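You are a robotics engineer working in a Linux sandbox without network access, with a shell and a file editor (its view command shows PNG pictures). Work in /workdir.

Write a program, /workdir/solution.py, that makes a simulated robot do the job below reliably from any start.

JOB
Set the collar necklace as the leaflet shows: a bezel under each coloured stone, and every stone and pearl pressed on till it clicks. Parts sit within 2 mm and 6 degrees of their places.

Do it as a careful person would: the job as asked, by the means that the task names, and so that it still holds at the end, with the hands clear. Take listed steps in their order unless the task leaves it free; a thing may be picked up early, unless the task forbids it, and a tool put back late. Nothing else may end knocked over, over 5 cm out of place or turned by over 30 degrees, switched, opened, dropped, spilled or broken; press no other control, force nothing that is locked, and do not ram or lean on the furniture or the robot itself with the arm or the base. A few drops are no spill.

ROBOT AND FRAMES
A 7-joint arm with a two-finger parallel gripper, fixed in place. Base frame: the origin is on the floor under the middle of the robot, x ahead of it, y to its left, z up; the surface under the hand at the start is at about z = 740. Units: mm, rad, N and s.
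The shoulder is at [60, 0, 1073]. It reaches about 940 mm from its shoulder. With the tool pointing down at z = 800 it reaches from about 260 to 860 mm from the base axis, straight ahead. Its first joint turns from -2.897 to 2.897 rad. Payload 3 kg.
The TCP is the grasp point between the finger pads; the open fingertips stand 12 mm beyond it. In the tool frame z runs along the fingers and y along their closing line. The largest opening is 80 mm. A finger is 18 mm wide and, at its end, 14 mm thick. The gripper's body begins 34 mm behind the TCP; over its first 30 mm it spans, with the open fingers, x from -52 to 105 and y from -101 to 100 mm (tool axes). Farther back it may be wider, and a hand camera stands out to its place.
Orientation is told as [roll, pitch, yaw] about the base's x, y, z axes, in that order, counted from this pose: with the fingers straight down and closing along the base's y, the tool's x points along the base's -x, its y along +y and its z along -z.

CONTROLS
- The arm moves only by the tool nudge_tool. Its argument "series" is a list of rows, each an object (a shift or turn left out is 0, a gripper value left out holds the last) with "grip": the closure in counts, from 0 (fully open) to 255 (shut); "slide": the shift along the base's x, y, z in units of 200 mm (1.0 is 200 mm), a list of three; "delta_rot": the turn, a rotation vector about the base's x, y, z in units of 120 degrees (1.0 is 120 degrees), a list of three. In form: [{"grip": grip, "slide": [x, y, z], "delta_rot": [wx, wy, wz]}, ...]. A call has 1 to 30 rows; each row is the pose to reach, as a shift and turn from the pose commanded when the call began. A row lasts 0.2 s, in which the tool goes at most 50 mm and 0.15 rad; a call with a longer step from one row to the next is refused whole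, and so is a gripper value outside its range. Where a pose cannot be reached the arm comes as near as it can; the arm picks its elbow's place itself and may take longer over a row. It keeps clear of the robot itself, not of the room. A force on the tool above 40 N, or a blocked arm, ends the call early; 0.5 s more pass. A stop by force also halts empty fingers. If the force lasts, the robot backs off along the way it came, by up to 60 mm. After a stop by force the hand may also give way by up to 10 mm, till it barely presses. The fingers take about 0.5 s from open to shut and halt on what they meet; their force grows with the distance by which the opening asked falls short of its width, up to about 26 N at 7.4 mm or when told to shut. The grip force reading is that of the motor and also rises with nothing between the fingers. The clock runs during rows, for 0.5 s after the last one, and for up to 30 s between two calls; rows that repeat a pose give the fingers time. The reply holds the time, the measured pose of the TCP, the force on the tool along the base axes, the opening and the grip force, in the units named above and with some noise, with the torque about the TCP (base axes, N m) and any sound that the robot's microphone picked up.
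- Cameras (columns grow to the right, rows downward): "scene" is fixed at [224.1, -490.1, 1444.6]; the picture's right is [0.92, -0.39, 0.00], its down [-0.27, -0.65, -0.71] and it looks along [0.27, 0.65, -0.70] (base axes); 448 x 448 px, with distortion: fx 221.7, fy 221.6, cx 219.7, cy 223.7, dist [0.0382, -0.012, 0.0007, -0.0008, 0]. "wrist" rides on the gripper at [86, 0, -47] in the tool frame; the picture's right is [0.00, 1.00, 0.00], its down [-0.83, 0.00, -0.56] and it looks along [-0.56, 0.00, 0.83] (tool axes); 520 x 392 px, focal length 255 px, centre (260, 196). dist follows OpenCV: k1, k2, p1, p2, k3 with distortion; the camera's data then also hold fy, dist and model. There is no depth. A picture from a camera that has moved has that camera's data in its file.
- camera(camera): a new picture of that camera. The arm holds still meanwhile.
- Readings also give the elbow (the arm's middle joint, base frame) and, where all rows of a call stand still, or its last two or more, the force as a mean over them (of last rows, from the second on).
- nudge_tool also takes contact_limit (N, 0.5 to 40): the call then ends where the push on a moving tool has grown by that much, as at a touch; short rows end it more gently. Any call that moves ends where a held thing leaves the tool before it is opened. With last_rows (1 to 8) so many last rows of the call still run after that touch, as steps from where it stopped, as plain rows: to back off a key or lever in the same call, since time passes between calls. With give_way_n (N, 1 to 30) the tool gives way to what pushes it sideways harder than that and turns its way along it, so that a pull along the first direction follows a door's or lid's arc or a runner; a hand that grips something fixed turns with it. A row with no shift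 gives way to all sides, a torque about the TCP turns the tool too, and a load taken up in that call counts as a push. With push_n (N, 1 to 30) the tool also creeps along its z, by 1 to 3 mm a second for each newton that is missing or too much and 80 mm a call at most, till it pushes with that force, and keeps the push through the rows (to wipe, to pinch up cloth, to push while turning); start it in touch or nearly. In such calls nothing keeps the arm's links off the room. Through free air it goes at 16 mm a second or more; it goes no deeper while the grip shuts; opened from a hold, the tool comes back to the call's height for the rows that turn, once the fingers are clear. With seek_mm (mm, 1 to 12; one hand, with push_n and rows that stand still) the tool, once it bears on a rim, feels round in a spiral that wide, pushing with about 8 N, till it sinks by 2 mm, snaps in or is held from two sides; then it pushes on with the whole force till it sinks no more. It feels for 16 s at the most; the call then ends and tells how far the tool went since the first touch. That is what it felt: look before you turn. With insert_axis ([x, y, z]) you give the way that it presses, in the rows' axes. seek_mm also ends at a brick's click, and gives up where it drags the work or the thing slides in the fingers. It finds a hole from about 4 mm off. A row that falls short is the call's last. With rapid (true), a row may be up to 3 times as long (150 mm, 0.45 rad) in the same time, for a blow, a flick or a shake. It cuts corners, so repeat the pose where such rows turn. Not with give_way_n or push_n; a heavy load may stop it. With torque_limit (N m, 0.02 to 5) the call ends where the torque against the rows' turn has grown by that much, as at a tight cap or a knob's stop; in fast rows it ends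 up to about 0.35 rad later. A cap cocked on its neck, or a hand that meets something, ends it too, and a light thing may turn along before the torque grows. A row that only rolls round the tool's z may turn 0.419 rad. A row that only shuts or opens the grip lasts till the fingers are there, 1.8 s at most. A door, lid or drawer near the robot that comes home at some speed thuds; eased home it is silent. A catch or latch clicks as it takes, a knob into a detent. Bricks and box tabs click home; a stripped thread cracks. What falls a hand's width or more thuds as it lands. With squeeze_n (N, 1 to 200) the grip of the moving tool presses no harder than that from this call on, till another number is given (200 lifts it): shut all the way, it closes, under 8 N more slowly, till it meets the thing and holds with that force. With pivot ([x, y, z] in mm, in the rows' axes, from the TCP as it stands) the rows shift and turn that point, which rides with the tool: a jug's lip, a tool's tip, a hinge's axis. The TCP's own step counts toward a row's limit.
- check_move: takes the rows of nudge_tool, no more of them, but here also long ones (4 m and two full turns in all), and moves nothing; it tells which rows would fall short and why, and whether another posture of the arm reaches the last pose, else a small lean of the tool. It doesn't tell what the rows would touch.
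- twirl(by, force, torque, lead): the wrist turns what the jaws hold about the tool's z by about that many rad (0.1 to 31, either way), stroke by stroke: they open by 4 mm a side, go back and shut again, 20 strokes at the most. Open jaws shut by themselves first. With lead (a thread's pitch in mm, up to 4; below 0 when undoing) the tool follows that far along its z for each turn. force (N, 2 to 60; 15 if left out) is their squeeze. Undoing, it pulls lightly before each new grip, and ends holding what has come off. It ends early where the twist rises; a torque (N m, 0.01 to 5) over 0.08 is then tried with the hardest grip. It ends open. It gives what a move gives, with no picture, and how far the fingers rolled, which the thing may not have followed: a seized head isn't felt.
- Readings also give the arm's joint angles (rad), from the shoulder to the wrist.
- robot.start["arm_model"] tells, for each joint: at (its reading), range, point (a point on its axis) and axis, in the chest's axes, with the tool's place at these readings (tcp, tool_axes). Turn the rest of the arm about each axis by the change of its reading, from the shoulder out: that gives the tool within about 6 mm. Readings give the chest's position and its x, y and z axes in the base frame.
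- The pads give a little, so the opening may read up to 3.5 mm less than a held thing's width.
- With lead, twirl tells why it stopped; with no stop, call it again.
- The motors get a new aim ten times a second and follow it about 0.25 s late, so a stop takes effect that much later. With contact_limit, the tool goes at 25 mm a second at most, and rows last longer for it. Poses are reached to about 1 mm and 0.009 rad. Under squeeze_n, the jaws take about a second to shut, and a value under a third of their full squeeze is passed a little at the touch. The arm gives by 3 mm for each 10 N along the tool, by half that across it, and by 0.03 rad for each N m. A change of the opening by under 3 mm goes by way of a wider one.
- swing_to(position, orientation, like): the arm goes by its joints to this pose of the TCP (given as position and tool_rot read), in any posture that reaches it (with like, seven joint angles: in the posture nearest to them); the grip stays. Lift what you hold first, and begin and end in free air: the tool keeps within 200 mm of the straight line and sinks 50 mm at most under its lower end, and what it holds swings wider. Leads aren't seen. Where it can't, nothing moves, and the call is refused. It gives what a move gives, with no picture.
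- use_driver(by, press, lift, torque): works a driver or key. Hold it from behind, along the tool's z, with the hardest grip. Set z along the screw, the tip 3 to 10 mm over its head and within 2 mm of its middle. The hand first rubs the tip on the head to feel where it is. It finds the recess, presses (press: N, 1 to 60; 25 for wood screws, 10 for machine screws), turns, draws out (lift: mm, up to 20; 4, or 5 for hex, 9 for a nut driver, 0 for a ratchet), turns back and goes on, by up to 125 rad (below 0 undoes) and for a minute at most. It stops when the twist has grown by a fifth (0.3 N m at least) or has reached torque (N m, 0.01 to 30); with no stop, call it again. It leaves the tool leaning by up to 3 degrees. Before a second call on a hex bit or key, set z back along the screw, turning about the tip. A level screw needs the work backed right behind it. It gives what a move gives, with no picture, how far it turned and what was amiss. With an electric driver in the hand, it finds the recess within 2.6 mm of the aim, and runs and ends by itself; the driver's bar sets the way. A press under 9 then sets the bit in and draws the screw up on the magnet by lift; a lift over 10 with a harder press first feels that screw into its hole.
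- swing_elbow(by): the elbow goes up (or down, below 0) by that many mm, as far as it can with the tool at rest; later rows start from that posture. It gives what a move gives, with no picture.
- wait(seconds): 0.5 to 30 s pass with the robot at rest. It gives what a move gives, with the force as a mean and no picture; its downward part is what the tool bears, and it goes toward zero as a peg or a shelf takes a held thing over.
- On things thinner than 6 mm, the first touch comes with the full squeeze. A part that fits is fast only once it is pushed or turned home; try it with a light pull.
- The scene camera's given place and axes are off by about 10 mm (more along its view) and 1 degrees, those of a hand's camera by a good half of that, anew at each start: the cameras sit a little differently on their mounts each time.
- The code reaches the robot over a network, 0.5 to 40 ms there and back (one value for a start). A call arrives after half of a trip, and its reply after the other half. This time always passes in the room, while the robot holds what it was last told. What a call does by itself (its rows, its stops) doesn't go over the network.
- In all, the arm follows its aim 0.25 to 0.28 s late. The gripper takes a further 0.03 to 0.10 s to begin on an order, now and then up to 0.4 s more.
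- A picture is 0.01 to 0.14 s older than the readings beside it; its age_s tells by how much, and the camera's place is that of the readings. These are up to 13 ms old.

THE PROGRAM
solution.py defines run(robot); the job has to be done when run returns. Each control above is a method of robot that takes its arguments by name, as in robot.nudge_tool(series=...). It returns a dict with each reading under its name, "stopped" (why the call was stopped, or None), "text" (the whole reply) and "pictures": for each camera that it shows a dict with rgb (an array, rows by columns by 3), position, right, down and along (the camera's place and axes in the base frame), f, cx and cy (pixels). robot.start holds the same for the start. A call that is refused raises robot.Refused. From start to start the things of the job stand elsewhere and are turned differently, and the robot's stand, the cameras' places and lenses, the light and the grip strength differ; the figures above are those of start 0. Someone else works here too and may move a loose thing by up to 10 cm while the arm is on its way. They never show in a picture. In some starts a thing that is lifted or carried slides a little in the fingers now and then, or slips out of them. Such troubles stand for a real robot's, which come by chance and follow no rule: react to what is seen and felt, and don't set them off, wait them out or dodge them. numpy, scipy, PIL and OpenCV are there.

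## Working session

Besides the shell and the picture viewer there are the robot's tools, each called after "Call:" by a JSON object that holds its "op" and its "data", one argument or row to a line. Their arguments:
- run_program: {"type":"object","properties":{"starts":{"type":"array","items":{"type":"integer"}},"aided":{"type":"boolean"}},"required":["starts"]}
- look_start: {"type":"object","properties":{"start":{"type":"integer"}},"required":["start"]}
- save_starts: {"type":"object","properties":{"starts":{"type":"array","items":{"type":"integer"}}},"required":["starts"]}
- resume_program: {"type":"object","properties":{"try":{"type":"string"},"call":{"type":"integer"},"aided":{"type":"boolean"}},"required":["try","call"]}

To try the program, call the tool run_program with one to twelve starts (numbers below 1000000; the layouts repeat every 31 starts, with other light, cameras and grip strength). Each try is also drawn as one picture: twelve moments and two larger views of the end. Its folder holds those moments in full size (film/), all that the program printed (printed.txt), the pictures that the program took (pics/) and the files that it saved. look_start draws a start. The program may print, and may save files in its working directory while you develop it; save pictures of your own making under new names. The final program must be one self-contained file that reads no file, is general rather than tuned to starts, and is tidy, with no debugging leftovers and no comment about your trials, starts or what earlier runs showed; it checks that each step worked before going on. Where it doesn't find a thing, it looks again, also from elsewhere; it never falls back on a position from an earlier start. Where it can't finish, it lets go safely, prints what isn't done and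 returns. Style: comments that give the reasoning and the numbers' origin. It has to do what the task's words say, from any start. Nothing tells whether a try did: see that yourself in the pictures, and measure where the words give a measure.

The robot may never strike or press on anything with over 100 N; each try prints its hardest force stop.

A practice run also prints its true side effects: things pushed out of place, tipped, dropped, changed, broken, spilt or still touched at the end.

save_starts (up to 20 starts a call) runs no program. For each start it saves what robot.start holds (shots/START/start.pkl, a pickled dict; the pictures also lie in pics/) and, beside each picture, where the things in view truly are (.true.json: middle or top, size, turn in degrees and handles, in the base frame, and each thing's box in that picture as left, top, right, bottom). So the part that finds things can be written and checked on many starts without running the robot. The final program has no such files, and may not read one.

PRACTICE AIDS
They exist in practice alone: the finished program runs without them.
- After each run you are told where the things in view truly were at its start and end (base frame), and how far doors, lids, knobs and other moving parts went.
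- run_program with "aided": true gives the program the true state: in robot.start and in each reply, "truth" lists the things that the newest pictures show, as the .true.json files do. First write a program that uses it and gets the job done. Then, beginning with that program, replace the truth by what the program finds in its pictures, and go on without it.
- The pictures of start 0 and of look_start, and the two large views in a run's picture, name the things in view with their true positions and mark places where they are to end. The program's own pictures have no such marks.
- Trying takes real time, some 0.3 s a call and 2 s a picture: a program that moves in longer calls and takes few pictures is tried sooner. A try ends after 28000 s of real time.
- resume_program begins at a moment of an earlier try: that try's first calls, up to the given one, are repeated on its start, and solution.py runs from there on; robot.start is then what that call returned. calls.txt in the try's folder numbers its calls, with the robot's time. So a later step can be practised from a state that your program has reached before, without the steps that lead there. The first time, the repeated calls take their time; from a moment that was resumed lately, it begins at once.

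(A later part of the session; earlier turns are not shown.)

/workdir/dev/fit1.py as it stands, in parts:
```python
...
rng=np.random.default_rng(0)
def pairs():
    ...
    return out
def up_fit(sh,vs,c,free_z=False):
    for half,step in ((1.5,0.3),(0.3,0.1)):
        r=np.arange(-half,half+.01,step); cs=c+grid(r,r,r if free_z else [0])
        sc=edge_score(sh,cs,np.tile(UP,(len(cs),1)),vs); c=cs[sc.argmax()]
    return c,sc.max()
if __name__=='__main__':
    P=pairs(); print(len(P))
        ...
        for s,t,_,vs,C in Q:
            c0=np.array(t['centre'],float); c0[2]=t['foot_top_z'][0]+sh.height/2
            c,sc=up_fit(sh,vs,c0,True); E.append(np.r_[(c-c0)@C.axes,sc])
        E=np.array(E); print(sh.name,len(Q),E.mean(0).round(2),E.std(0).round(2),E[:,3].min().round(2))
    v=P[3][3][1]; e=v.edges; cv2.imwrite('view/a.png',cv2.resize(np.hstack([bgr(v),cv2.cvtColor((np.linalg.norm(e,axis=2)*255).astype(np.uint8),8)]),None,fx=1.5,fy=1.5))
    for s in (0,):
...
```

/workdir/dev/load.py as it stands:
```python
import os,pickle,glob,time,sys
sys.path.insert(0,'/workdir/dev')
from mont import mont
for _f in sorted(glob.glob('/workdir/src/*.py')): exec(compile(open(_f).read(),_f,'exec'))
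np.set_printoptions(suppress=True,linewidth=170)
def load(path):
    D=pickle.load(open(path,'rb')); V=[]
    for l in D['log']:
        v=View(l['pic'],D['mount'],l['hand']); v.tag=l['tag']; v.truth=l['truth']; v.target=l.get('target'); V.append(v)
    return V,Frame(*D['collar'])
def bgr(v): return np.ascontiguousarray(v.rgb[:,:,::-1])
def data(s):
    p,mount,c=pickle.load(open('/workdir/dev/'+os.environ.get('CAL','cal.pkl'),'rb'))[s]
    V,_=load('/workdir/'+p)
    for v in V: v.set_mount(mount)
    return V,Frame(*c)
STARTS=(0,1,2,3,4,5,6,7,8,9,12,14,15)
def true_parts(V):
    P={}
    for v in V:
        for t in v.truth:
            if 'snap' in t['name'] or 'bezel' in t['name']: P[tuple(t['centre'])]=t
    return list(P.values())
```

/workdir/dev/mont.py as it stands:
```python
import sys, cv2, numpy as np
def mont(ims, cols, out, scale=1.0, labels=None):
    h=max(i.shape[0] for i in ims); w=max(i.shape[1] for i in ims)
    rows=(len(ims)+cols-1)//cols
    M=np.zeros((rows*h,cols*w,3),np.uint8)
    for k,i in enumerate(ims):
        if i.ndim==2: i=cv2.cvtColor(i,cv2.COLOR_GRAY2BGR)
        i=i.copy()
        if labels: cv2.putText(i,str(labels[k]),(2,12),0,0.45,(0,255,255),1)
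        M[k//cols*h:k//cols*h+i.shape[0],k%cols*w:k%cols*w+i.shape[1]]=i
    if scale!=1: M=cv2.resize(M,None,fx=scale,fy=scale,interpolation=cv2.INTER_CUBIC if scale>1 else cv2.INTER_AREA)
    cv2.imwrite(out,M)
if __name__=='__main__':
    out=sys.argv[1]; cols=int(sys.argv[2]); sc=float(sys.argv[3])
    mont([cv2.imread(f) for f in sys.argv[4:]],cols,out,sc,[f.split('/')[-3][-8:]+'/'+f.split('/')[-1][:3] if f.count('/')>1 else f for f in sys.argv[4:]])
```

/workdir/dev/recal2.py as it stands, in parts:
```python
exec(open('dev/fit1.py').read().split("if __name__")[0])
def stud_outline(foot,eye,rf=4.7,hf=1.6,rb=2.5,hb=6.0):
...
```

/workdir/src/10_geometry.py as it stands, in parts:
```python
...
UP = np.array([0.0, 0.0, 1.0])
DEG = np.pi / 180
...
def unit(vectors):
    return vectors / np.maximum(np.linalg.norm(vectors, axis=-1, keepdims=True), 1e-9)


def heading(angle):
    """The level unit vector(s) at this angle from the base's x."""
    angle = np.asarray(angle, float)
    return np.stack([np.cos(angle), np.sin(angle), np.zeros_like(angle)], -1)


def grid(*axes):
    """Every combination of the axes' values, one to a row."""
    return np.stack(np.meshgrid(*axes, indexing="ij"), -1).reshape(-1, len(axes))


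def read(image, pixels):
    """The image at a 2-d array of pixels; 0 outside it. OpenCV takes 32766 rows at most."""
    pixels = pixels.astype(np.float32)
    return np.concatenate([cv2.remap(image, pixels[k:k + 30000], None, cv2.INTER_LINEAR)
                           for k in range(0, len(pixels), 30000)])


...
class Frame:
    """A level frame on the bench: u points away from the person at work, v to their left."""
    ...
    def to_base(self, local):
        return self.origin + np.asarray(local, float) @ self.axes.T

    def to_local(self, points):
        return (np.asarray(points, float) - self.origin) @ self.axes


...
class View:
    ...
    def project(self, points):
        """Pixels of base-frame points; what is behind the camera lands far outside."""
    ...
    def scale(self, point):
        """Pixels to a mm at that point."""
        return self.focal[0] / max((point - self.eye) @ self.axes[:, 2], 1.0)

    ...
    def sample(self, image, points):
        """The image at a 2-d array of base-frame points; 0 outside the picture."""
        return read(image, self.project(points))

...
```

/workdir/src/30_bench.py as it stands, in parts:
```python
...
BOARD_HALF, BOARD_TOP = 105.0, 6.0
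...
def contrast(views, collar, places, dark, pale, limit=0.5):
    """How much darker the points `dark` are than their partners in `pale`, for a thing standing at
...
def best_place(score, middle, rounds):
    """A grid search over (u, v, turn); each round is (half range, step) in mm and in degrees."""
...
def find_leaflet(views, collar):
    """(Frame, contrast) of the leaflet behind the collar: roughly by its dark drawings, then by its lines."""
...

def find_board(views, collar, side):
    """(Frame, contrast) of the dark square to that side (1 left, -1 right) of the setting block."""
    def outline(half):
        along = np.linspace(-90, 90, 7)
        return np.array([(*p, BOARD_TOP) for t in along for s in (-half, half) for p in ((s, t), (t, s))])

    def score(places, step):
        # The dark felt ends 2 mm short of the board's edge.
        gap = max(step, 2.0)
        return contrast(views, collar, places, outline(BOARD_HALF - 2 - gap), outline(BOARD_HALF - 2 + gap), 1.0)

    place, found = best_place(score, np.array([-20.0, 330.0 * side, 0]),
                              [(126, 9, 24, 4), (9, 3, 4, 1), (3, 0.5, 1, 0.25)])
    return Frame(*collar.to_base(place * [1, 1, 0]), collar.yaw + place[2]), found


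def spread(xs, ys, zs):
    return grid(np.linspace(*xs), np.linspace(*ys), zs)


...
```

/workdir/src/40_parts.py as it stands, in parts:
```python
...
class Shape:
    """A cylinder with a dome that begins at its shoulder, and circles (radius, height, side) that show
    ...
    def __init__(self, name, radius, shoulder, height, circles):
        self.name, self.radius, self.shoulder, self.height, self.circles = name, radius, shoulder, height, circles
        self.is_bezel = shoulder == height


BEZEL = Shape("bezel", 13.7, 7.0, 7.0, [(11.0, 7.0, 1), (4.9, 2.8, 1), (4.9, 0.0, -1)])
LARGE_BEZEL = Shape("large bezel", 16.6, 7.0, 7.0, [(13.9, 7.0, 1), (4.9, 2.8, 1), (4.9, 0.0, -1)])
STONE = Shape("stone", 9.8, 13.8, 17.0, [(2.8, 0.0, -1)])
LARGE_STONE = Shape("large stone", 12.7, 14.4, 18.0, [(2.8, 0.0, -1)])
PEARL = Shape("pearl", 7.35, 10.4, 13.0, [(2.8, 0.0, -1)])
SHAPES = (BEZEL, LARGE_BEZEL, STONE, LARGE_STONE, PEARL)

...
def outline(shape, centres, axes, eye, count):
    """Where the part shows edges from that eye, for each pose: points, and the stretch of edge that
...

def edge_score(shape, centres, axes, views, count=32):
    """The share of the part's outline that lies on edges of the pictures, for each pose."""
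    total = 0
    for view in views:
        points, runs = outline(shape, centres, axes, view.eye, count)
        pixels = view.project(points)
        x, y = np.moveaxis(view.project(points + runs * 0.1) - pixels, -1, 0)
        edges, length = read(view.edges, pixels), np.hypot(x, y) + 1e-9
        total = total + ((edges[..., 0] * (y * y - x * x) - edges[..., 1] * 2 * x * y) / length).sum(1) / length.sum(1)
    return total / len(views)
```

```bash
cd /workdir; python3 - <<'E'
s=open('src/40_parts.py').read()
b=s.index('def edge_score(')
s=s[:b]+'''def edge_scores(shape, view, centre, axes, shifts, count=24):
    """The share of the part's outline that lies on the picture's edges, for each axis (rows) and
    each small shift of its centre (columns)."""
    points, runs = outline(shape, np.tile(centre, (len(axes), 1)), axes, view.eye, count)
    shown = np.abs(runs).sum((0, 2)) > 1e-3
    points, runs = points[:, shown], runs[:, shown]
    pixels = view.project(points)
    x, y = np.moveaxis(view.project(points + runs * 0.1) - pixels, -1, 0)
    length = np.hypot(x, y) + 1e-9
    weights = np.stack([y * y - x * x, -2 * x * y], -1) / (length * length.sum(1, keepdims=True))[..., None]
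    slides = (view.project(centre + shifts) - view.project(centre)).astype(np.float32)
    places = pixels.astype(np.float32)[:, None] + slides[:, None]
    edges = read(view.edges, places.reshape(-1, pixels.shape[1], 2)).reshape(len(axes), len(shifts), -1)
    return (edges @ weights.reshape(len(axes), -1, 1).astype(np.float32))[..., 0]


def cone(axis, degrees, count):
    """That many directions, at that angle all round the axis."""
    first = unit(np.cross(axis, [0.8, 0.6, 0.01]))
    around = heading(np.arange(count) * 2 * np.pi / count)[:, :2] @ np.array([first, np.cross(axis, first)])
    return axis * np.cos(degrees * DEG) + around * np.sin(degrees * DEG)


def cube(half, step, half_z):
    flat = np.arange(-half, half + 0.01, step)
    return grid(flat, flat, np.arange(-half_z, half_z + 0.01, step))


def settle_fit(shape, views, centre, axis, rounds):
    """Climbs to the nearest best pose; each round is a step in mm and one in degrees."""
    for step, turn in rounds:
        axes = np.vstack([axis, cone(axis, turn, 6), cone(axis, 2 * turn, 12)]) if turn else axis[None]
        shifts = cube(2 * step, step, 2 * step)
        scores = np.mean([edge_scores(shape, view, centre, axes, shifts) for view in views], 0)
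        a, s = np.unravel_index(scores.argmax(), scores.shape)
        centre, axis = centre + shifts[s], axes[a]
    return float(scores.max()), centre, axis


def resting_axes(shape):
    """How a part can come to rest: upright, with one side on an edge, on its side, or on its head."""
    axes = [UP, cone(UP, 12, 6), cone(UP, 24, 12), -UP]
    return np.vstack(axes if shape.is_bezel else axes + [cone(UP, 90, 24), cone(-UP, 14, 6)])


def fit_pose(shape, views, guess, doubt):
    """(score, centre, axis) of the best pose with its centre within about doubt mm of the guess."""
    axes, shifts = resting_axes(shape), cube(doubt, 1.0, 4)
    scores = np.mean([edge_scores(shape, view, guess, axes, shifts, 16) for view in views], 0)
    best = scores.max(1)
    fits = [settle_fit(shape, views, guess + shifts[scores[k].argmax()], axes[k], [(0.5, 4)])
            for k in np.argsort(-best)[:5]]
    _, centre, axis = max(fits, key=lambda fit: fit[0])
    return settle_fit(shape, views, centre, axis, [(0.3, 2.5), (0.15, 1.2)])
'''
open('src/40_parts.py','w').write(s)
s=open('dev/fit1.py').read()
a=s.index('def up_fit'); b=s.index("if __name__")
s=s[:a]+'''def up_fit(sh,vs,c,free_z=False):
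    for half,step in ((1.5,0.3),(0.3,0.1)):
        G=cube(half,step,half if free_z else 0)
        sc=np.mean([edge_scores(sh,v,c,UP[None],G)[0] for v in vs],0); c=c+G[sc.argmax()]
    return c,sc.max()
'''+s[b:]
open('dev/fit1.py','w').write(s)
E
cat > /tmp/a.py <<'E'
exec(open('dev/fit1.py').read().split("if __name__")[0])
P=pairs(); R={}; t0=time.time()
for s,t,sh,vs,C in P:
    c0=np.array(t['centre'],float); g=c0+rng.uniform(-2.5,2.5,3)
    sc,c,a=fit_pose(sh,vs,g,4); tilt=np.arccos(a[2])/DEG
    cu,su=up_fit(sh,vs,c,True)
    if t['tilt'] or tilt>7: print(s,sh.name,'true',t['tilt'],'fit',round(tilt),'az',round(np.arctan2(*(a@C.axes)[1::-1])/DEG),((c-c0)@C.axes).round(1),round(sc,2),'upright',round(su,2))
    if not t['tilt']: R.setdefault(sh.name,[]).append(np.r_[(c-c0)@C.axes,(a@C.axes)[:2]/DEG,sc,sc-su])
for k,E in R.items(): print(k,np.mean(E,0).round(2),np.std(E,0).round(2),np.max(E,0)[-1].round(2))
print((time.time()-t0)/len(P))
E
python3 /tmp/a.py
```

```text
0 bezel true 20 fit 20 az 4 [-0.6 -0.4  0.8] 0.51 upright 0.38
0 pearl true 19 fit 16 az 91 [-0.1 -0.2  0.6] 0.74 upright 0.43
1 bezel true 19 fit 19 az 19 [0.5 0.3 0.6] 0.47 upright 0.31
1 bezel true 13 fit 172 az -46 [-0.2  0.1 -4.4] 0.48 upright 0.31
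1 pearl true 90 fit 90 az -177 [0.1 0.8 0.1] 0.67 upright 0.51
2 bezel true 16 fit 173 az -17 [ 1.1  0.2 -4.9] 0.59 upright 0.34
2 large bezel true 0 fit 178 az 174 [-0.6  0.5  0.8] 0.49 upright 0.45
2 bezel true 0 fit 171 az -25 [-0.4  0.1  2.9] 0.28 upright 0.19
2 stone true 23 fit 21 az -98 [ 0.8  0.8 -0.1] 0.54 upright 0.3
2 pearl true 0 fit 7 az 173 [ 0.3  1.2 -0.3] 0.77 upright 0.72
3 pearl true 0 fit 11 az 158 [-1.8  0.9  2.1] 0.61 upright 0.6
3 stone true 0 fit 10 az 176 [ 2.4 -0.7 -3.4] 0.53 upright 0.53
3 bezel true 25 fit 26 az 1 [-0.1  0.   0.7] 0.4 upright 0.21
3 large stone true 0 fit 14 az 149 [ 1.  -0.1 -2.3] 0.52 upright 0.46
3 bezel true 0 fit 174 az -29 [ 1.6 -0.3 -5.8] 0.48 upright 0.35
3 stone true 0 fit 10 az 155 [ 1.7 -0.3 -2.1] 0.58 upright 0.55
3 stone true 24 fit 22 az -91 [0.3 0.3 0.1] 0.61 upright 0.31
3 bezel true 13 fit 15 az 84 [ 0.3  0.6 -0.8] 0.42 upright 0.32
4 bezel true 18 fit 19 az 66 [-0.5  0.  -0. ] 0.52 upright 0.38
4 stone true 26 fit 25 az 175 [ 0.1 -0.1 -0.2] 0.47 upright 0.32
5 large bezel true 0 fit 179 az -34 [ 1.2 -0.6 -1.1] 0.51 upright 0.51
5 bezel true 18 fit 18 az 5 [ 1.1 -0.5 -0.2] 0.47 upright 0.33
5 pearl true 0 fit 7 az -151 [ 1.2 -0.1 -1.6] 0.64 upright 0.57
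5 stone true 0 fit 9 az -143 [ 1.  -0.3 -1.9] 0.59 upright 0.51
5 large stone true 10 fit 12 az -159 [ 0.9 -0.7 -0.9] 0.62 upright 0.46
5 pearl true 171 fit 7 az -159 [0.6 0.1 1.4] 0.57 upright 0.48
5 pearl true 0 fit 11 az -154 [ 1.5 -0.2 -2.2] 0.64 upright 0.64
5 bezel true 0 fit 177 az 76 [ 0.8 -0.3 -0.3] 0.49 upright 0.47
6 large stone true 24 fit 21 az -94 [ 0.4  1.  -0.4] 0.59 upright 0.34
6 pearl true 90 fit 94 az 174 [ 0.5 -0.6  3.4] 0.53 upright 0.41
6 large bezel true 0 fit 179 az -38 [ 0.5 -0.2  0.3] 0.59 upright 0.54
6 bezel true 21 fit 14 az 168 [ 1.3  0.  -0.8] 0.49 upright 0.32
7 pearl true 90 fit 91 az -89 [ 0.9 -0.3 -0.3] 0.65 upright 0.29
7 large bezel true 13 fit 15 az -89 [ 0.5 -0.2 -0.9] 0.44 upright 0.35
7 bezel true 0 fit 172 az 43 [ 1.1  0.8 -6.3] 0.51 upright 0.38
7 bezel true 0 fit 173 az 12 [ 0.4 -0.3 -1.9] 0.47 upright 0.46
7 bezel true 20 fit 15 az -180 [ 0.9 -0.1 -1. ] 0.52 upright 0.4
7 stone true 0 fit 9 az -158 [ 0.5 -1.1 -2.2] 0.5 upright 0.46
8 large bezel true 12 fit 6 az -85 [ 1.   0.7 -2. ] 0.44 upright 0.42
8 bezel true 18 fit 19 az -10 [-0.5  0.5  0.7] 0.46 upright 0.27
9 stone true 25 fit 22 az -3 [-0.6 -0.3  0.9] 0.5 upright 0.35
9 bezel true 0 fit 176 az -160 [-1.3  0.7  1.6] 0.46 upright 0.41
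9 bezel true 23 fit 25 az -93 [-0.   0.9 -0.1] 0.45 upright 0.37
12 large bezel true 11 fit 11 az -171 [ 0.2 -0.4 -1.7] 0.54 upright 0.47
12 bezel true 19 fit 21 az 89 [ 0.2  0.6 -1.6] 0.5 upright 0.34
14 bezel true 19 fit 20 az -165 [ 0.7  0.3 -1. ] 0.61 upright 0.45
14 stone true 21 fit 17 az -6 [-0.1  0.4  1.8] 0.5 upright 0.4
14 large bezel true 0 fit 179 az -98 [ 0.2 -0.3 -0.1] 0.52 upright 0.51
14 pearl true 90 fit 88 az -99 [-0.3 -0.2  0.8] 0.64 upright 0.36
15 large bezel true 18 fit 20 az -3 [-0.5  1.2 -0.6] 0.41 upright 0.27
15 bezel true 21 fit 14 az 153 [-1.1  0.8  1.8] 0.45 upright 0.37
15 pearl true 90 fit 81 az -82 [-1.5 -2.1  2.1] 0.39 upright 0.23
15 pearl true 90 fit 88 az -86 [-0.4  0.5 -0.1] 0.63 upright 0.24
15 stone true 29 fit 35 az -85 [ 0.8  1.  -0.1] 0.41 upright 0.22
15 stone true 0 fit 11 az 166 [ 1.2  1.3 -2.1] 0.57 upright 0.5
stone [ 0.46  0.09 -1.1  -3.43 -0.39  0.6   0.03] [0.82 0.53 1.07 2.63 1.75 0.09 0.02] 0.08
bezel [ 0.4   0.16 -1.39  1.2   0.76  0.49  0.03] [0.66 0.68 1.77 3.01 2.26 0.07 0.03] 0.13
pearl [ 0.36  0.16 -0.81 -3.12 -0.49  0.73  0.02] [0.7  0.62 1.11 2.31 1.55 0.1  0.02] 0.07
large bezel [ 0.4  -0.03 -0.46  0.2  -0.19  0.51  0.02] [0.51 0.41 0.83 1.82 1.62 0.03 0.02] 0.05
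large stone [ 0.2  -0.03 -0.7  -4.22  2.05  0.58  0.03] [0.53 0.41 0.9  3.43 2.61 0.04 0.02] 0.06
0.26636472477275097
```

```bash
cd /workdir; python3 - <<'E'
s=open('src/40_parts.py').read()
s=s.replace('''        self.is_bezel = shoulder == height
''','''        self.is_bezel = shoulder == height

    def extent(self, cosine):
        """How far it reaches from its centre in a direction whose angle with its axis has that cosine."""
        sine = np.sqrt(np.maximum(1 - cosine ** 2, 0))
        rim = self.radius * sine + np.where(cosine > 0, self.shoulder - self.height / 2, -self.height / 2) * cosine
        return np.maximum(rim, self.height / 2 * cosine)
''')
b=s.index('def edge_scores(')
s=s[:b]+'''def edge_scores(shape, view, centres, axes, shifts, count=24):
    """For each pose (rows) and each small shift of it (columns): how much of the picture's edges the
    outline explains, in circumferences of the part. Where an edge is under 0.15, it counts against."""
    points, runs = outline(shape, centres, axes, view.eye, count)
    shown = np.abs(runs).sum((0, 2)) > 1e-3
    points, runs = points[:, shown], runs[:, shown]
    pixels = view.project(points)
    x, y = np.moveaxis(view.project(points + runs * 0.1) - pixels, -1, 0)
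    middle = centres.mean(0)
    length, whole = np.hypot(x, y) + 1e-9, 0.1 * 2 * np.pi * shape.radius * view.scale(middle)
    weights = np.stack([y * y - x * x, -2 * x * y], -1) / (length * whole)[..., None]
    slides = (view.project(middle + shifts) - view.project(middle)).astype(np.float32)
    places = pixels.astype(np.float32)[:, None] + slides[:, None]
    edges = read(view.edges, places.reshape(-1, pixels.shape[1], 2)).reshape(len(axes), len(shifts), -1)
    found = (edges @ weights.reshape(len(axes), -1, 1).astype(np.float32))[..., 0]
    return found - 0.15 * length.sum(1, keepdims=True) / whole


def cone(axis, degrees, count):
    """That many directions, at that angle all round the axis."""
    first = unit(np.cross(axis, [0.8, 0.6, 0.01]))
    around = heading(np.arange(count) * 2 * np.pi / count)[:, :2] @ np.array([first, np.cross(axis, first)])
    return axis * np.cos(degrees * DEG) + around * np.sin(degrees * DEG)


def square(half, step, heights=(0.0,)):
    return grid(*[np.arange(-half, half + 0.01, step)] * 2, heights)


class Part:
    """A part at rest. foot is the point under its centre, at the height of its lowest point."""

    def __init__(self, shape, foot, axis, score):
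        self.shape, self.foot, self.axis, self.score = shape, foot, axis, score
        self.centre = foot + shape.extent(-axis[2]) * UP
        self.tilt = np.arccos(np.clip(axis[2], -1, 1))


def best_parts(shape, views, foot, axes, shifts, keep=1, count=24):
    """The best shift for each of the best few axes. Upright is by far the commonest way to lie, and
    on its head the rarest, so a tilt must earn its keep."""
    centres = foot + shape.extent(-axes[:, 2:]) * UP
    scores = np.mean([edge_scores(shape, view, centres, axes, shifts, count) for view in views], 0)
    scores -= np.interp(axes[:, 2:], [-1, -0.5, 0.99, 1], [0.15 if shape.is_bezel else 0.03, 0.03, 0.03, 0])
    return [Part(shape, foot + shifts[scores[k].argmax()], axes[k], float(scores[k].max()))
            for k in np.argsort(-scores.max(1))[:keep]]


def refined(part, views, *rounds):
    """Climbs to the nearest best pose; each round is a step in mm and one in degrees."""
    for step, turn in rounds:
        axes = np.vstack([part.axis, cone(part.axis, turn, 6), cone(part.axis, 2 * turn, 12)])
        axes = axes if part.tilt > 3 * turn * DEG else np.vstack([UP, axes])
        part, = best_parts(part.shape, views, part.foot, axes, square(3 * step, step))
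    return part


def resting_axes(shape):
    """How a part can come to rest: upright, with one side on an edge, on its side, or on its head."""
    axes = [UP, cone(UP, 12, 6), cone(UP, 24, 12), -UP]
    return np.vstack(axes if shape.is_bezel else axes + [cone(UP, 90, 24), cone(-UP, 14, 6)])


def fit_part(shape, views, guess, doubt, levels):
    """The best pose within doubt mm of the guess, resting on one of those heights."""
    starts = [part for z in levels for part in
              best_parts(shape, views, np.r_[guess[:2], z], resting_axes(shape), square(doubt, 0.8), 5, 16)]
    starts = sorted(starts, key=lambda part: -part.score)[:5]
    best = max((refined(part, views, (0.4, 4)) for part in starts), key=lambda part: part.score)
    return refined(best, views, (0.25, 2.5), (0.12, 1.2))
'''
s=s.replace("[(2.8, 0.0, -1)]","[(3.1, 0.0, -1)]")
open('src/40_parts.py','w').write(s)
s=open('dev/fit1.py').read()
a=s.index('def up_fit'); b=s.index("if __name__")
s=s[:a]+'''def up_fit(sh,vs,c,free_z=False):
    for half,step in ((1.5,0.3),(0.3,0.1)):
        G=square(half,step,np.arange(-half,half+.01,step) if free_z else [0])
        sc=np.mean([edge_scores(sh,v,c[None],UP[None],G)[0] for v in vs],0); c=c+G[sc.argmax()]
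    return c,sc.max()
'''+s[b:]
open('dev/fit1.py','w').write(s)
E
cat > dev/fit2.py <<'E'
exec(open('dev/fit1.py').read().split("if __name__")[0])
P=pairs(); R={}; t0=time.time()
for s,t,sh,vs,C in P:
    c0=np.array(t['centre'],float); g=c0+rng.uniform(-2.5,2.5,3)
    p=fit_part(sh,vs,g,4,[740,746]); tilt=p.tilt/DEG; c=p.centre; a=p.axis
    if abs(t['tilt']-tilt)>4 or np.abs(c-c0).max()>1.7 or t['tilt']>45: print(s,sh.name,'true',t['tilt'],'fit',round(tilt),'az',round(np.arctan2(*(a@C.axes)[1::-1])/DEG),((c-c0)@C.axes).round(1),round(p.score,2))
    if not t['tilt']: R.setdefault(sh.name,[]).append(np.r_[(c-c0)@C.axes,(a@C.axes)[:2]/DEG,p.score])
for k,E in R.items(): print(k,np.mean(E,0).round(2),np.std(E,0).round(2),np.min(E,0)[-1].round(2))
print((time.time()-t0)/len(P))
E
python3 dev/fit2.py
```

```text
1 pearl true 90 fit 95 az 1 [2.  0.9 0.7] 0.73
2 bezel true 0 fit 13 az 153 [-0.2 -0.1  2.4] 0.29
2 stone true 23 fit 159 az 85 [ 1.1  2.  -3.5] 0.52
2 pearl true 0 fit 5 az 171 [0.2 1.2 0.1] 0.81
5 large bezel true 0 fit 11 az -171 [ 1.7 -0.5 -3.5] 0.79
5 pearl true 171 fit 167 az -75 [ 0.4 -0.7 -0.7] 0.7
6 pearl true 90 fit 96 az -4 [ 2.5 -0.6  0.7] 0.54
7 pearl true 90 fit 95 az -88 [0.3 0.  0.7] 0.7
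7 bezel true 20 fit 15 az 165 [ 1.  -0.2 -1. ] 0.87
7 bezel true 0 fit 12 az -158 [ 1.2 -0.8 -3.7] 0.75
8 large bezel true 12 fit 3 az -119 [ 1.2  0.7 -2.8] 0.65
9 bezel true 0 fit 13 az 180 [ 1.3 -0.4 -3.6] 0.62
9 bezel true 0 fit 8 az 148 [0.3 1.1 1.3] 0.38
9 pearl true 0 fit 7 az -158 [-0.3 -0.1  0.3] 0.81
14 large bezel true 0 fit 13 az 147 [ 0.8 -0.3 -2.9] 0.79
14 pearl true 90 fit 99 az 77 [-0.1  1.6  0.9] 0.66
14 stone true 0 fit 4 az -158 [0.  0.1 0.2] 0.41
15 bezel true 0 fit 2 az -6 [-1.8  1.3  0. ] 0.37
15 pearl true 90 fit 95 az 104 [-3.   0.9  6.7] 0.29
15 pearl true 90 fit 93 az -85 [-0.9  0.6  0.5] 0.62
15 stone true 29 fit 34 az -83 [0.6 1.  0.5] 0.31
15 pearl true 0 fit 1 az 142 [-1.9  0.7 -0.3] 0.58
15 stone true 0 fit 176 az -21 [ 1.5  1.2 -6.5] 0.53
15 pearl true 0 fit 165 az -172 [-5.   0.3 -0.7] 0.35
stone [ 0.03  0.11 -0.42 -1.04 -0.31  0.59] [0.51 0.5  1.03 1.31 0.97 0.12] 0.35
bezel [ 0.09  0.18 -0.37 -0.83  0.08  0.66] [0.66 0.66 1.03 3.76 1.72 0.16] 0.29
pearl [-0.01  0.09 -0.34 -1.6  -0.02  0.77] [0.93 0.53 0.18 2.48 0.78 0.13] 0.35
large bezel [ 0.4  -0.   -0.98 -2.7   0.61  0.76] [0.66 0.36 1.43 5.14 2.63 0.12] 0.57
large stone [-0.31  0.11  0.26 -0.92 -0.49  0.55] [0.33 0.45 0.14 0.68 0.55 0.04] 0.47
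0.13125639356625307
```

```bash
cd /workdir; cat > dev/tune.py <<'E'
exec(open('dev/fit1.py').read().split("if __name__")[0])
P=[p for p in pairs() if p[1]['tilt']==0 and p[0] not in (2,9,15)]
def mk(sh,q):
    if sh.is_bezel: return Shape(sh.name,q['R'],q['H'],q['H'],[(q['ri'],q['H']+q['dh'],1),(q['rh'],q['hh'],1)])
    return Shape(sh.name,q['R'],q['S'],q['H'],[])
for sh in SHAPES:
    Q=[p for p in P if p[2] is sh][:20]
    q=dict(R=sh.radius,H=sh.height,z=0)
    q.update(dict(ri=sh.circles[0][0],dh=0,rh=4.9,hh=2.8) if sh.is_bezel else dict(S=sh.shoulder))
    F=[up_fit(sh,vs,np.r_[t['centre'][:2],t['foot_top_z'][0]+sh.height/2])[0]-[0,0,sh.height/2] for s,t,_,vs,C in Q]
    G=square(.75,.15)
    def ev(q):
        m=mk(sh,q); return np.mean([np.mean([edge_scores(m,v,(f+[0,0,m.height/2+q['z']])[None],UP[None],G,32)[0] for v in p[3]],0).max() for f,p in zip(F,Q)])
    b=ev(q); print(sh.name,round(b,3))
    for step in (.4,.4,.2,.2,.1):
        for k in q:
            for d in (-step,step):
                r={**q,k:round(q[k]+d,2)}
                if k=='z': r['H']=round(r['H']-d,2); r.update({kk:round(r[kk]-d,2) for kk in ('S','hh') if kk in r})
                e=ev(r)
                if e>b: b,q=e,r
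    print('  ',round(b,3),q)
E
python3 dev/tune.py
```

```text
bezel 0.692
   0.956 {'R': 13.5, 'H': 7.2, 'z': -0.5, 'ri': 10.8, 'dh': -1.3, 'rh': 5.0, 'hh': 2.6}
large bezel 0.734
   0.904 {'R': 16.5, 'H': 7.0, 'z': -0.3, 'ri': 13.7, 'dh': -0.9, 'rh': 5.0, 'hh': 2.7}
stone 0.548
   0.554 {'R': 9.8, 'H': 15.6, 'z': 0.1, 'S': 13.6}
large stone 0.53
   0.544 {'R': 12.7, 'H': 15.9, 'z': 0.8, 'S': 13.6}
pearl 0.755
   0.759 {'R': 7.35, 'H': 11.6, 'z': 0.1, 'S': 10.3}
```

```bash
cd /workdir; python3 - <<'E'
s=open('src/40_parts.py').read()
a=s.index('BEZEL = Shape'); b=s.index('SHAPES =')
s=s[:a]+'''BEZEL = Shape("bezel", 13.5, 6.9, 6.9, [(10.8, 5.6, 1), (5.0, 2.3, 1), (5.0, 0.0, -1)])
LARGE_BEZEL = Shape("large bezel", 16.5, 6.9, 6.9, [(13.7, 5.8, 1), (5.0, 2.4, 1), (5.0, 0.0, -1)])
STONE = Shape("stone", 9.8, 13.7, 17.0, [])
LARGE_STONE = Shape("large stone", 12.7, 14.3, 18.0, [])
PEARL = Shape("pearl", 7.35, 10.4, 13.0, [])
'''+s[b:]
open('src/40_parts.py','w').write(s)
s=open('src/30_bench.py').read()
a=s.index('def find_board'); b=s.index('def spread')
s=s[:a]+'''def find_board(views, collar, side):
    """(Frame, contrast) of the dark square to that side (1 left, -1 right) of the setting block."""
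    def square_outline(half):
        along = np.linspace(-90, 90, 6)
        return np.array([(*p, BOARD_TOP) for t in along for s in (-half, half) for p in ((s, t), (t, s))])

    def score(places, step):
        # The dark felt ends 1 mm short of the board's edge. Across so few mm a soft shadow changes little.
        gap = max(step, 1.5)
        return contrast(views, collar, places, square_outline(BOARD_HALF - 1 - gap),
                        square_outline(BOARD_HALF - 1 + gap), 0.3)

    place, found = best_place(score, np.array([-30.0, 310.0 * side, 0]), [(90, 4, 12, 2), (4, 1, 2, 0.5), (1, 0.25, 0.5, 0.25)])
    return Frame(*collar.to_base(place * [1, 1, 0]), collar.yaw + place[2]), found


'''+s[b:]
open('src/30_bench.py','w').write(s)
E
cat > dev/boards.py <<'E'
exec(open('dev/load.py').read())
out={}
for s in STARTS:
    V,C=data(s); t0=time.time(); vs=[v for v in V if v.tag=='survey']; o=[]
    T=[t for v in V for t in v.truth if t['name']=='bead board']
    B=[]
    for side,w in ((1,vs[:2]),(-1,vs[2:])):
        b,sc=find_board(w,C,side); B.append(b); t=[t for t in T if C.to_local(t['centre'])[1]*side>0]
        o.append((C.to_local(b.origin)[:2].round(1).tolist(),round((b.yaw-C.yaw)/DEG,1),round(sc,2),((b.origin-t[0]['centre'])@C.axes)[:2].round(1).tolist() if t else None))
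    print(s,o,round(time.time()-t0,1))
    L=Frame(*pickle.load(open(pickle.load(open('dev/cal.pkl','rb'))[s][0],'rb'))['frames'][2])
    out[s]=[np.r_[f.origin,f.yaw] for f in B+[L]]
pickle.dump(out,open('dev/frames.pkl','wb'))
E
python3 dev/boards.py | sed 's/np.float64//g'
```

```text
0 [([-41.0, 275.7], 0.0, 0.19, [-3.2, 0.5]), ([-43.0, -275.5], -0.2, 0.16, [-2.7, -0.6])] 0.9
1 [([-40.5, 274.7], 0.0, 0.21, None), ([-40.8, -275.0], -0.5, 0.18, None)] 0.8
2 [([-27.0, 275.0], -0.2, 0.27, None), ([-42.5, -274.8], -0.2, 0.2, None)] 0.8
3 [([-40.0, 275.5], 0.0, 0.26, [-0.3, -0.2]), ([-42.0, -275.0], -0.2, 0.24, [-2.2, -0.7])] 0.8Traceback (most recent call last):
  File "/workdir/dev/boards.py", line 11, in <module>
    L=Frame(*pickle.load(open(pickle.load(open('dev/cal.pkl','rb'))[s][0],'rb'))['frames'][2])
             ~~~~~~~~~~~~~~~~~~~~~~~~~~~~~~~~~~~~~~~~~~~~~~~~~~~~~~~~~~~~~~~~~~~^^^^^^^^^^
KeyError: 'frames'
```

```bash
cd /workdir; sed -i 's/gap = max(step, 1.5)/gap = max(step, 0.6)/' src/30_bench.py; python3 - <<'E'
s=open('/workdir/dev/boards.py').read()
s=s.replace("L=Frame(*pickle.load(open(pickle.load(open('dev/cal.pkl','rb'))[s][0],'rb'))['frames'][2])","cal=[v for v in V if v.tag=='cal']; L,_=find_leaflet([cal[0],cal[3]]+[v for v in V if v.tag=='leaflet'],C)")
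open('/workdir/dev/boards.py','w').write(s)
E
python3 dev/boards.py | sed 's/np.float64//g'
```

```text
0 [([-40.5, 276.0], 0.0, 0.11, [-2.7, 0.8]), ([-42.5, -275.0], 0.0, 0.09, [-2.2, -0.1])] 1.0
1 [([-40.0, 274.8], 0.0, 0.14, None), ([-41.5, -275.0], -0.2, 0.1, None)] 0.8
2 [([-27.3, 275.0], -0.7, 0.17, None), ([-41.5, -274.8], -0.2, 0.13, None)] 1.0
3 [([-40.7, 275.2], 0.0, 0.19, [-1.0, -0.5]), ([-41.5, -275.7], -0.5, 0.14, [-1.7, -1.5])] 0.9
4 [([-39.5, 275.5], 0.2, 0.11, [-2.2, 0.7]), ([-43.3, -275.5], 0.0, 0.1, [-2.0, -0.4])] 1.0
5 [([-37.0, 268.8], -1.2, 0.14, [0.7, 0.4]), ([-44.2, -275.3], -0.2, 0.12, [-0.7, 0.2])] 0.9
6 [([-39.2, 275.3], -0.2, 0.15, [0.4, -0.6]), ([-19.0, -274.0], 0.7, 0.13, [0.4, -1.1])] 1.1
7 [([-32.0, 269.8], -3.3, 0.18, [-0.4, -0.4]), ([-22.5, -269.8], -2.5, 0.17, [-0.1, -1.1])] 1.0
8 [([-42.5, 276.0], 0.0, 0.11, None), ([-15.0, -263.5], -1.0, 0.12, None)] 1.0
9 [([-39.2, 274.8], 0.0, 0.13, None), ([-44.0, -275.8], 0.0, 0.11, None)] 1.0
12 [([-40.7, 275.8], 0.0, 0.14, [-1.0, 0.1]), ([-38.0, -256.0], -0.7, 0.12, [-1.2, 0.1])] 1.1
14 [([-28.3, 266.8], -2.5, 0.13, [-0.8, 0.3]), ([-40.7, -275.0], -0.2, 0.08, [-1.8, -1.2])] 1.0
15 [([-41.0, 276.5], -0.5, 0.11, [0.1, 1.0]), ([-36.8, -274.8], 0.0, 0.1, [0.3, -0.9])] 1.0
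```

```bash
cd /workdir; cat > /tmp/a.py <<'E'
exec(open('dev/fit1.py').read().split("if __name__")[0])
P=pairs(); R={}
img=np.zeros((900,1800,3),np.uint8)
for s,t,sh,vs,C in P:
    if t['tilt']: continue
    c=np.array(t['centre'],float); V,_=None,None
    for j,v in enumerate(vs):
        pts=c+UP*(sh.shoulder-sh.height/2-(2 if sh.is_bezel else 0))+np.array([r*sh.radius*heading(np.arange(16)*np.pi/8) for r in (.55,.7,.85)])
        col=v.sample(v.rgb,pts).reshape(-1,3).astype(float)+4
        ch=np.median(col/col.sum(1,keepdims=True),0)
        x,y=(ch[0]-ch[2]),(2*ch[1]-ch[0]-ch[2])/np.sqrt(3)
        R.setdefault(sh.name,[]).append((x,y))
        m=np.median(col,0); m=m*255/m.max()
        cv2.putText(img,sh.name[0]+sh.name[-1]*(' ' in sh.name),(int(900*j+350+x*700),int(400-y*900)),0,.5,tuple(map(float,m[::-1])),1)
for j in (0,1):
    for k in np.arange(-.4,.81,.2):
        cv2.line(img,(int(900*j+350+k*700),0),(int(900*j+350+k*700),900),(50,50,50)); cv2.line(img,(0,int(400-k*900)),(1800,int(400-k*900)),(50,50,50))
cv2.imwrite('view/a.png',img)
E
python3 /tmp/a.py
```

```text
(no output)
```

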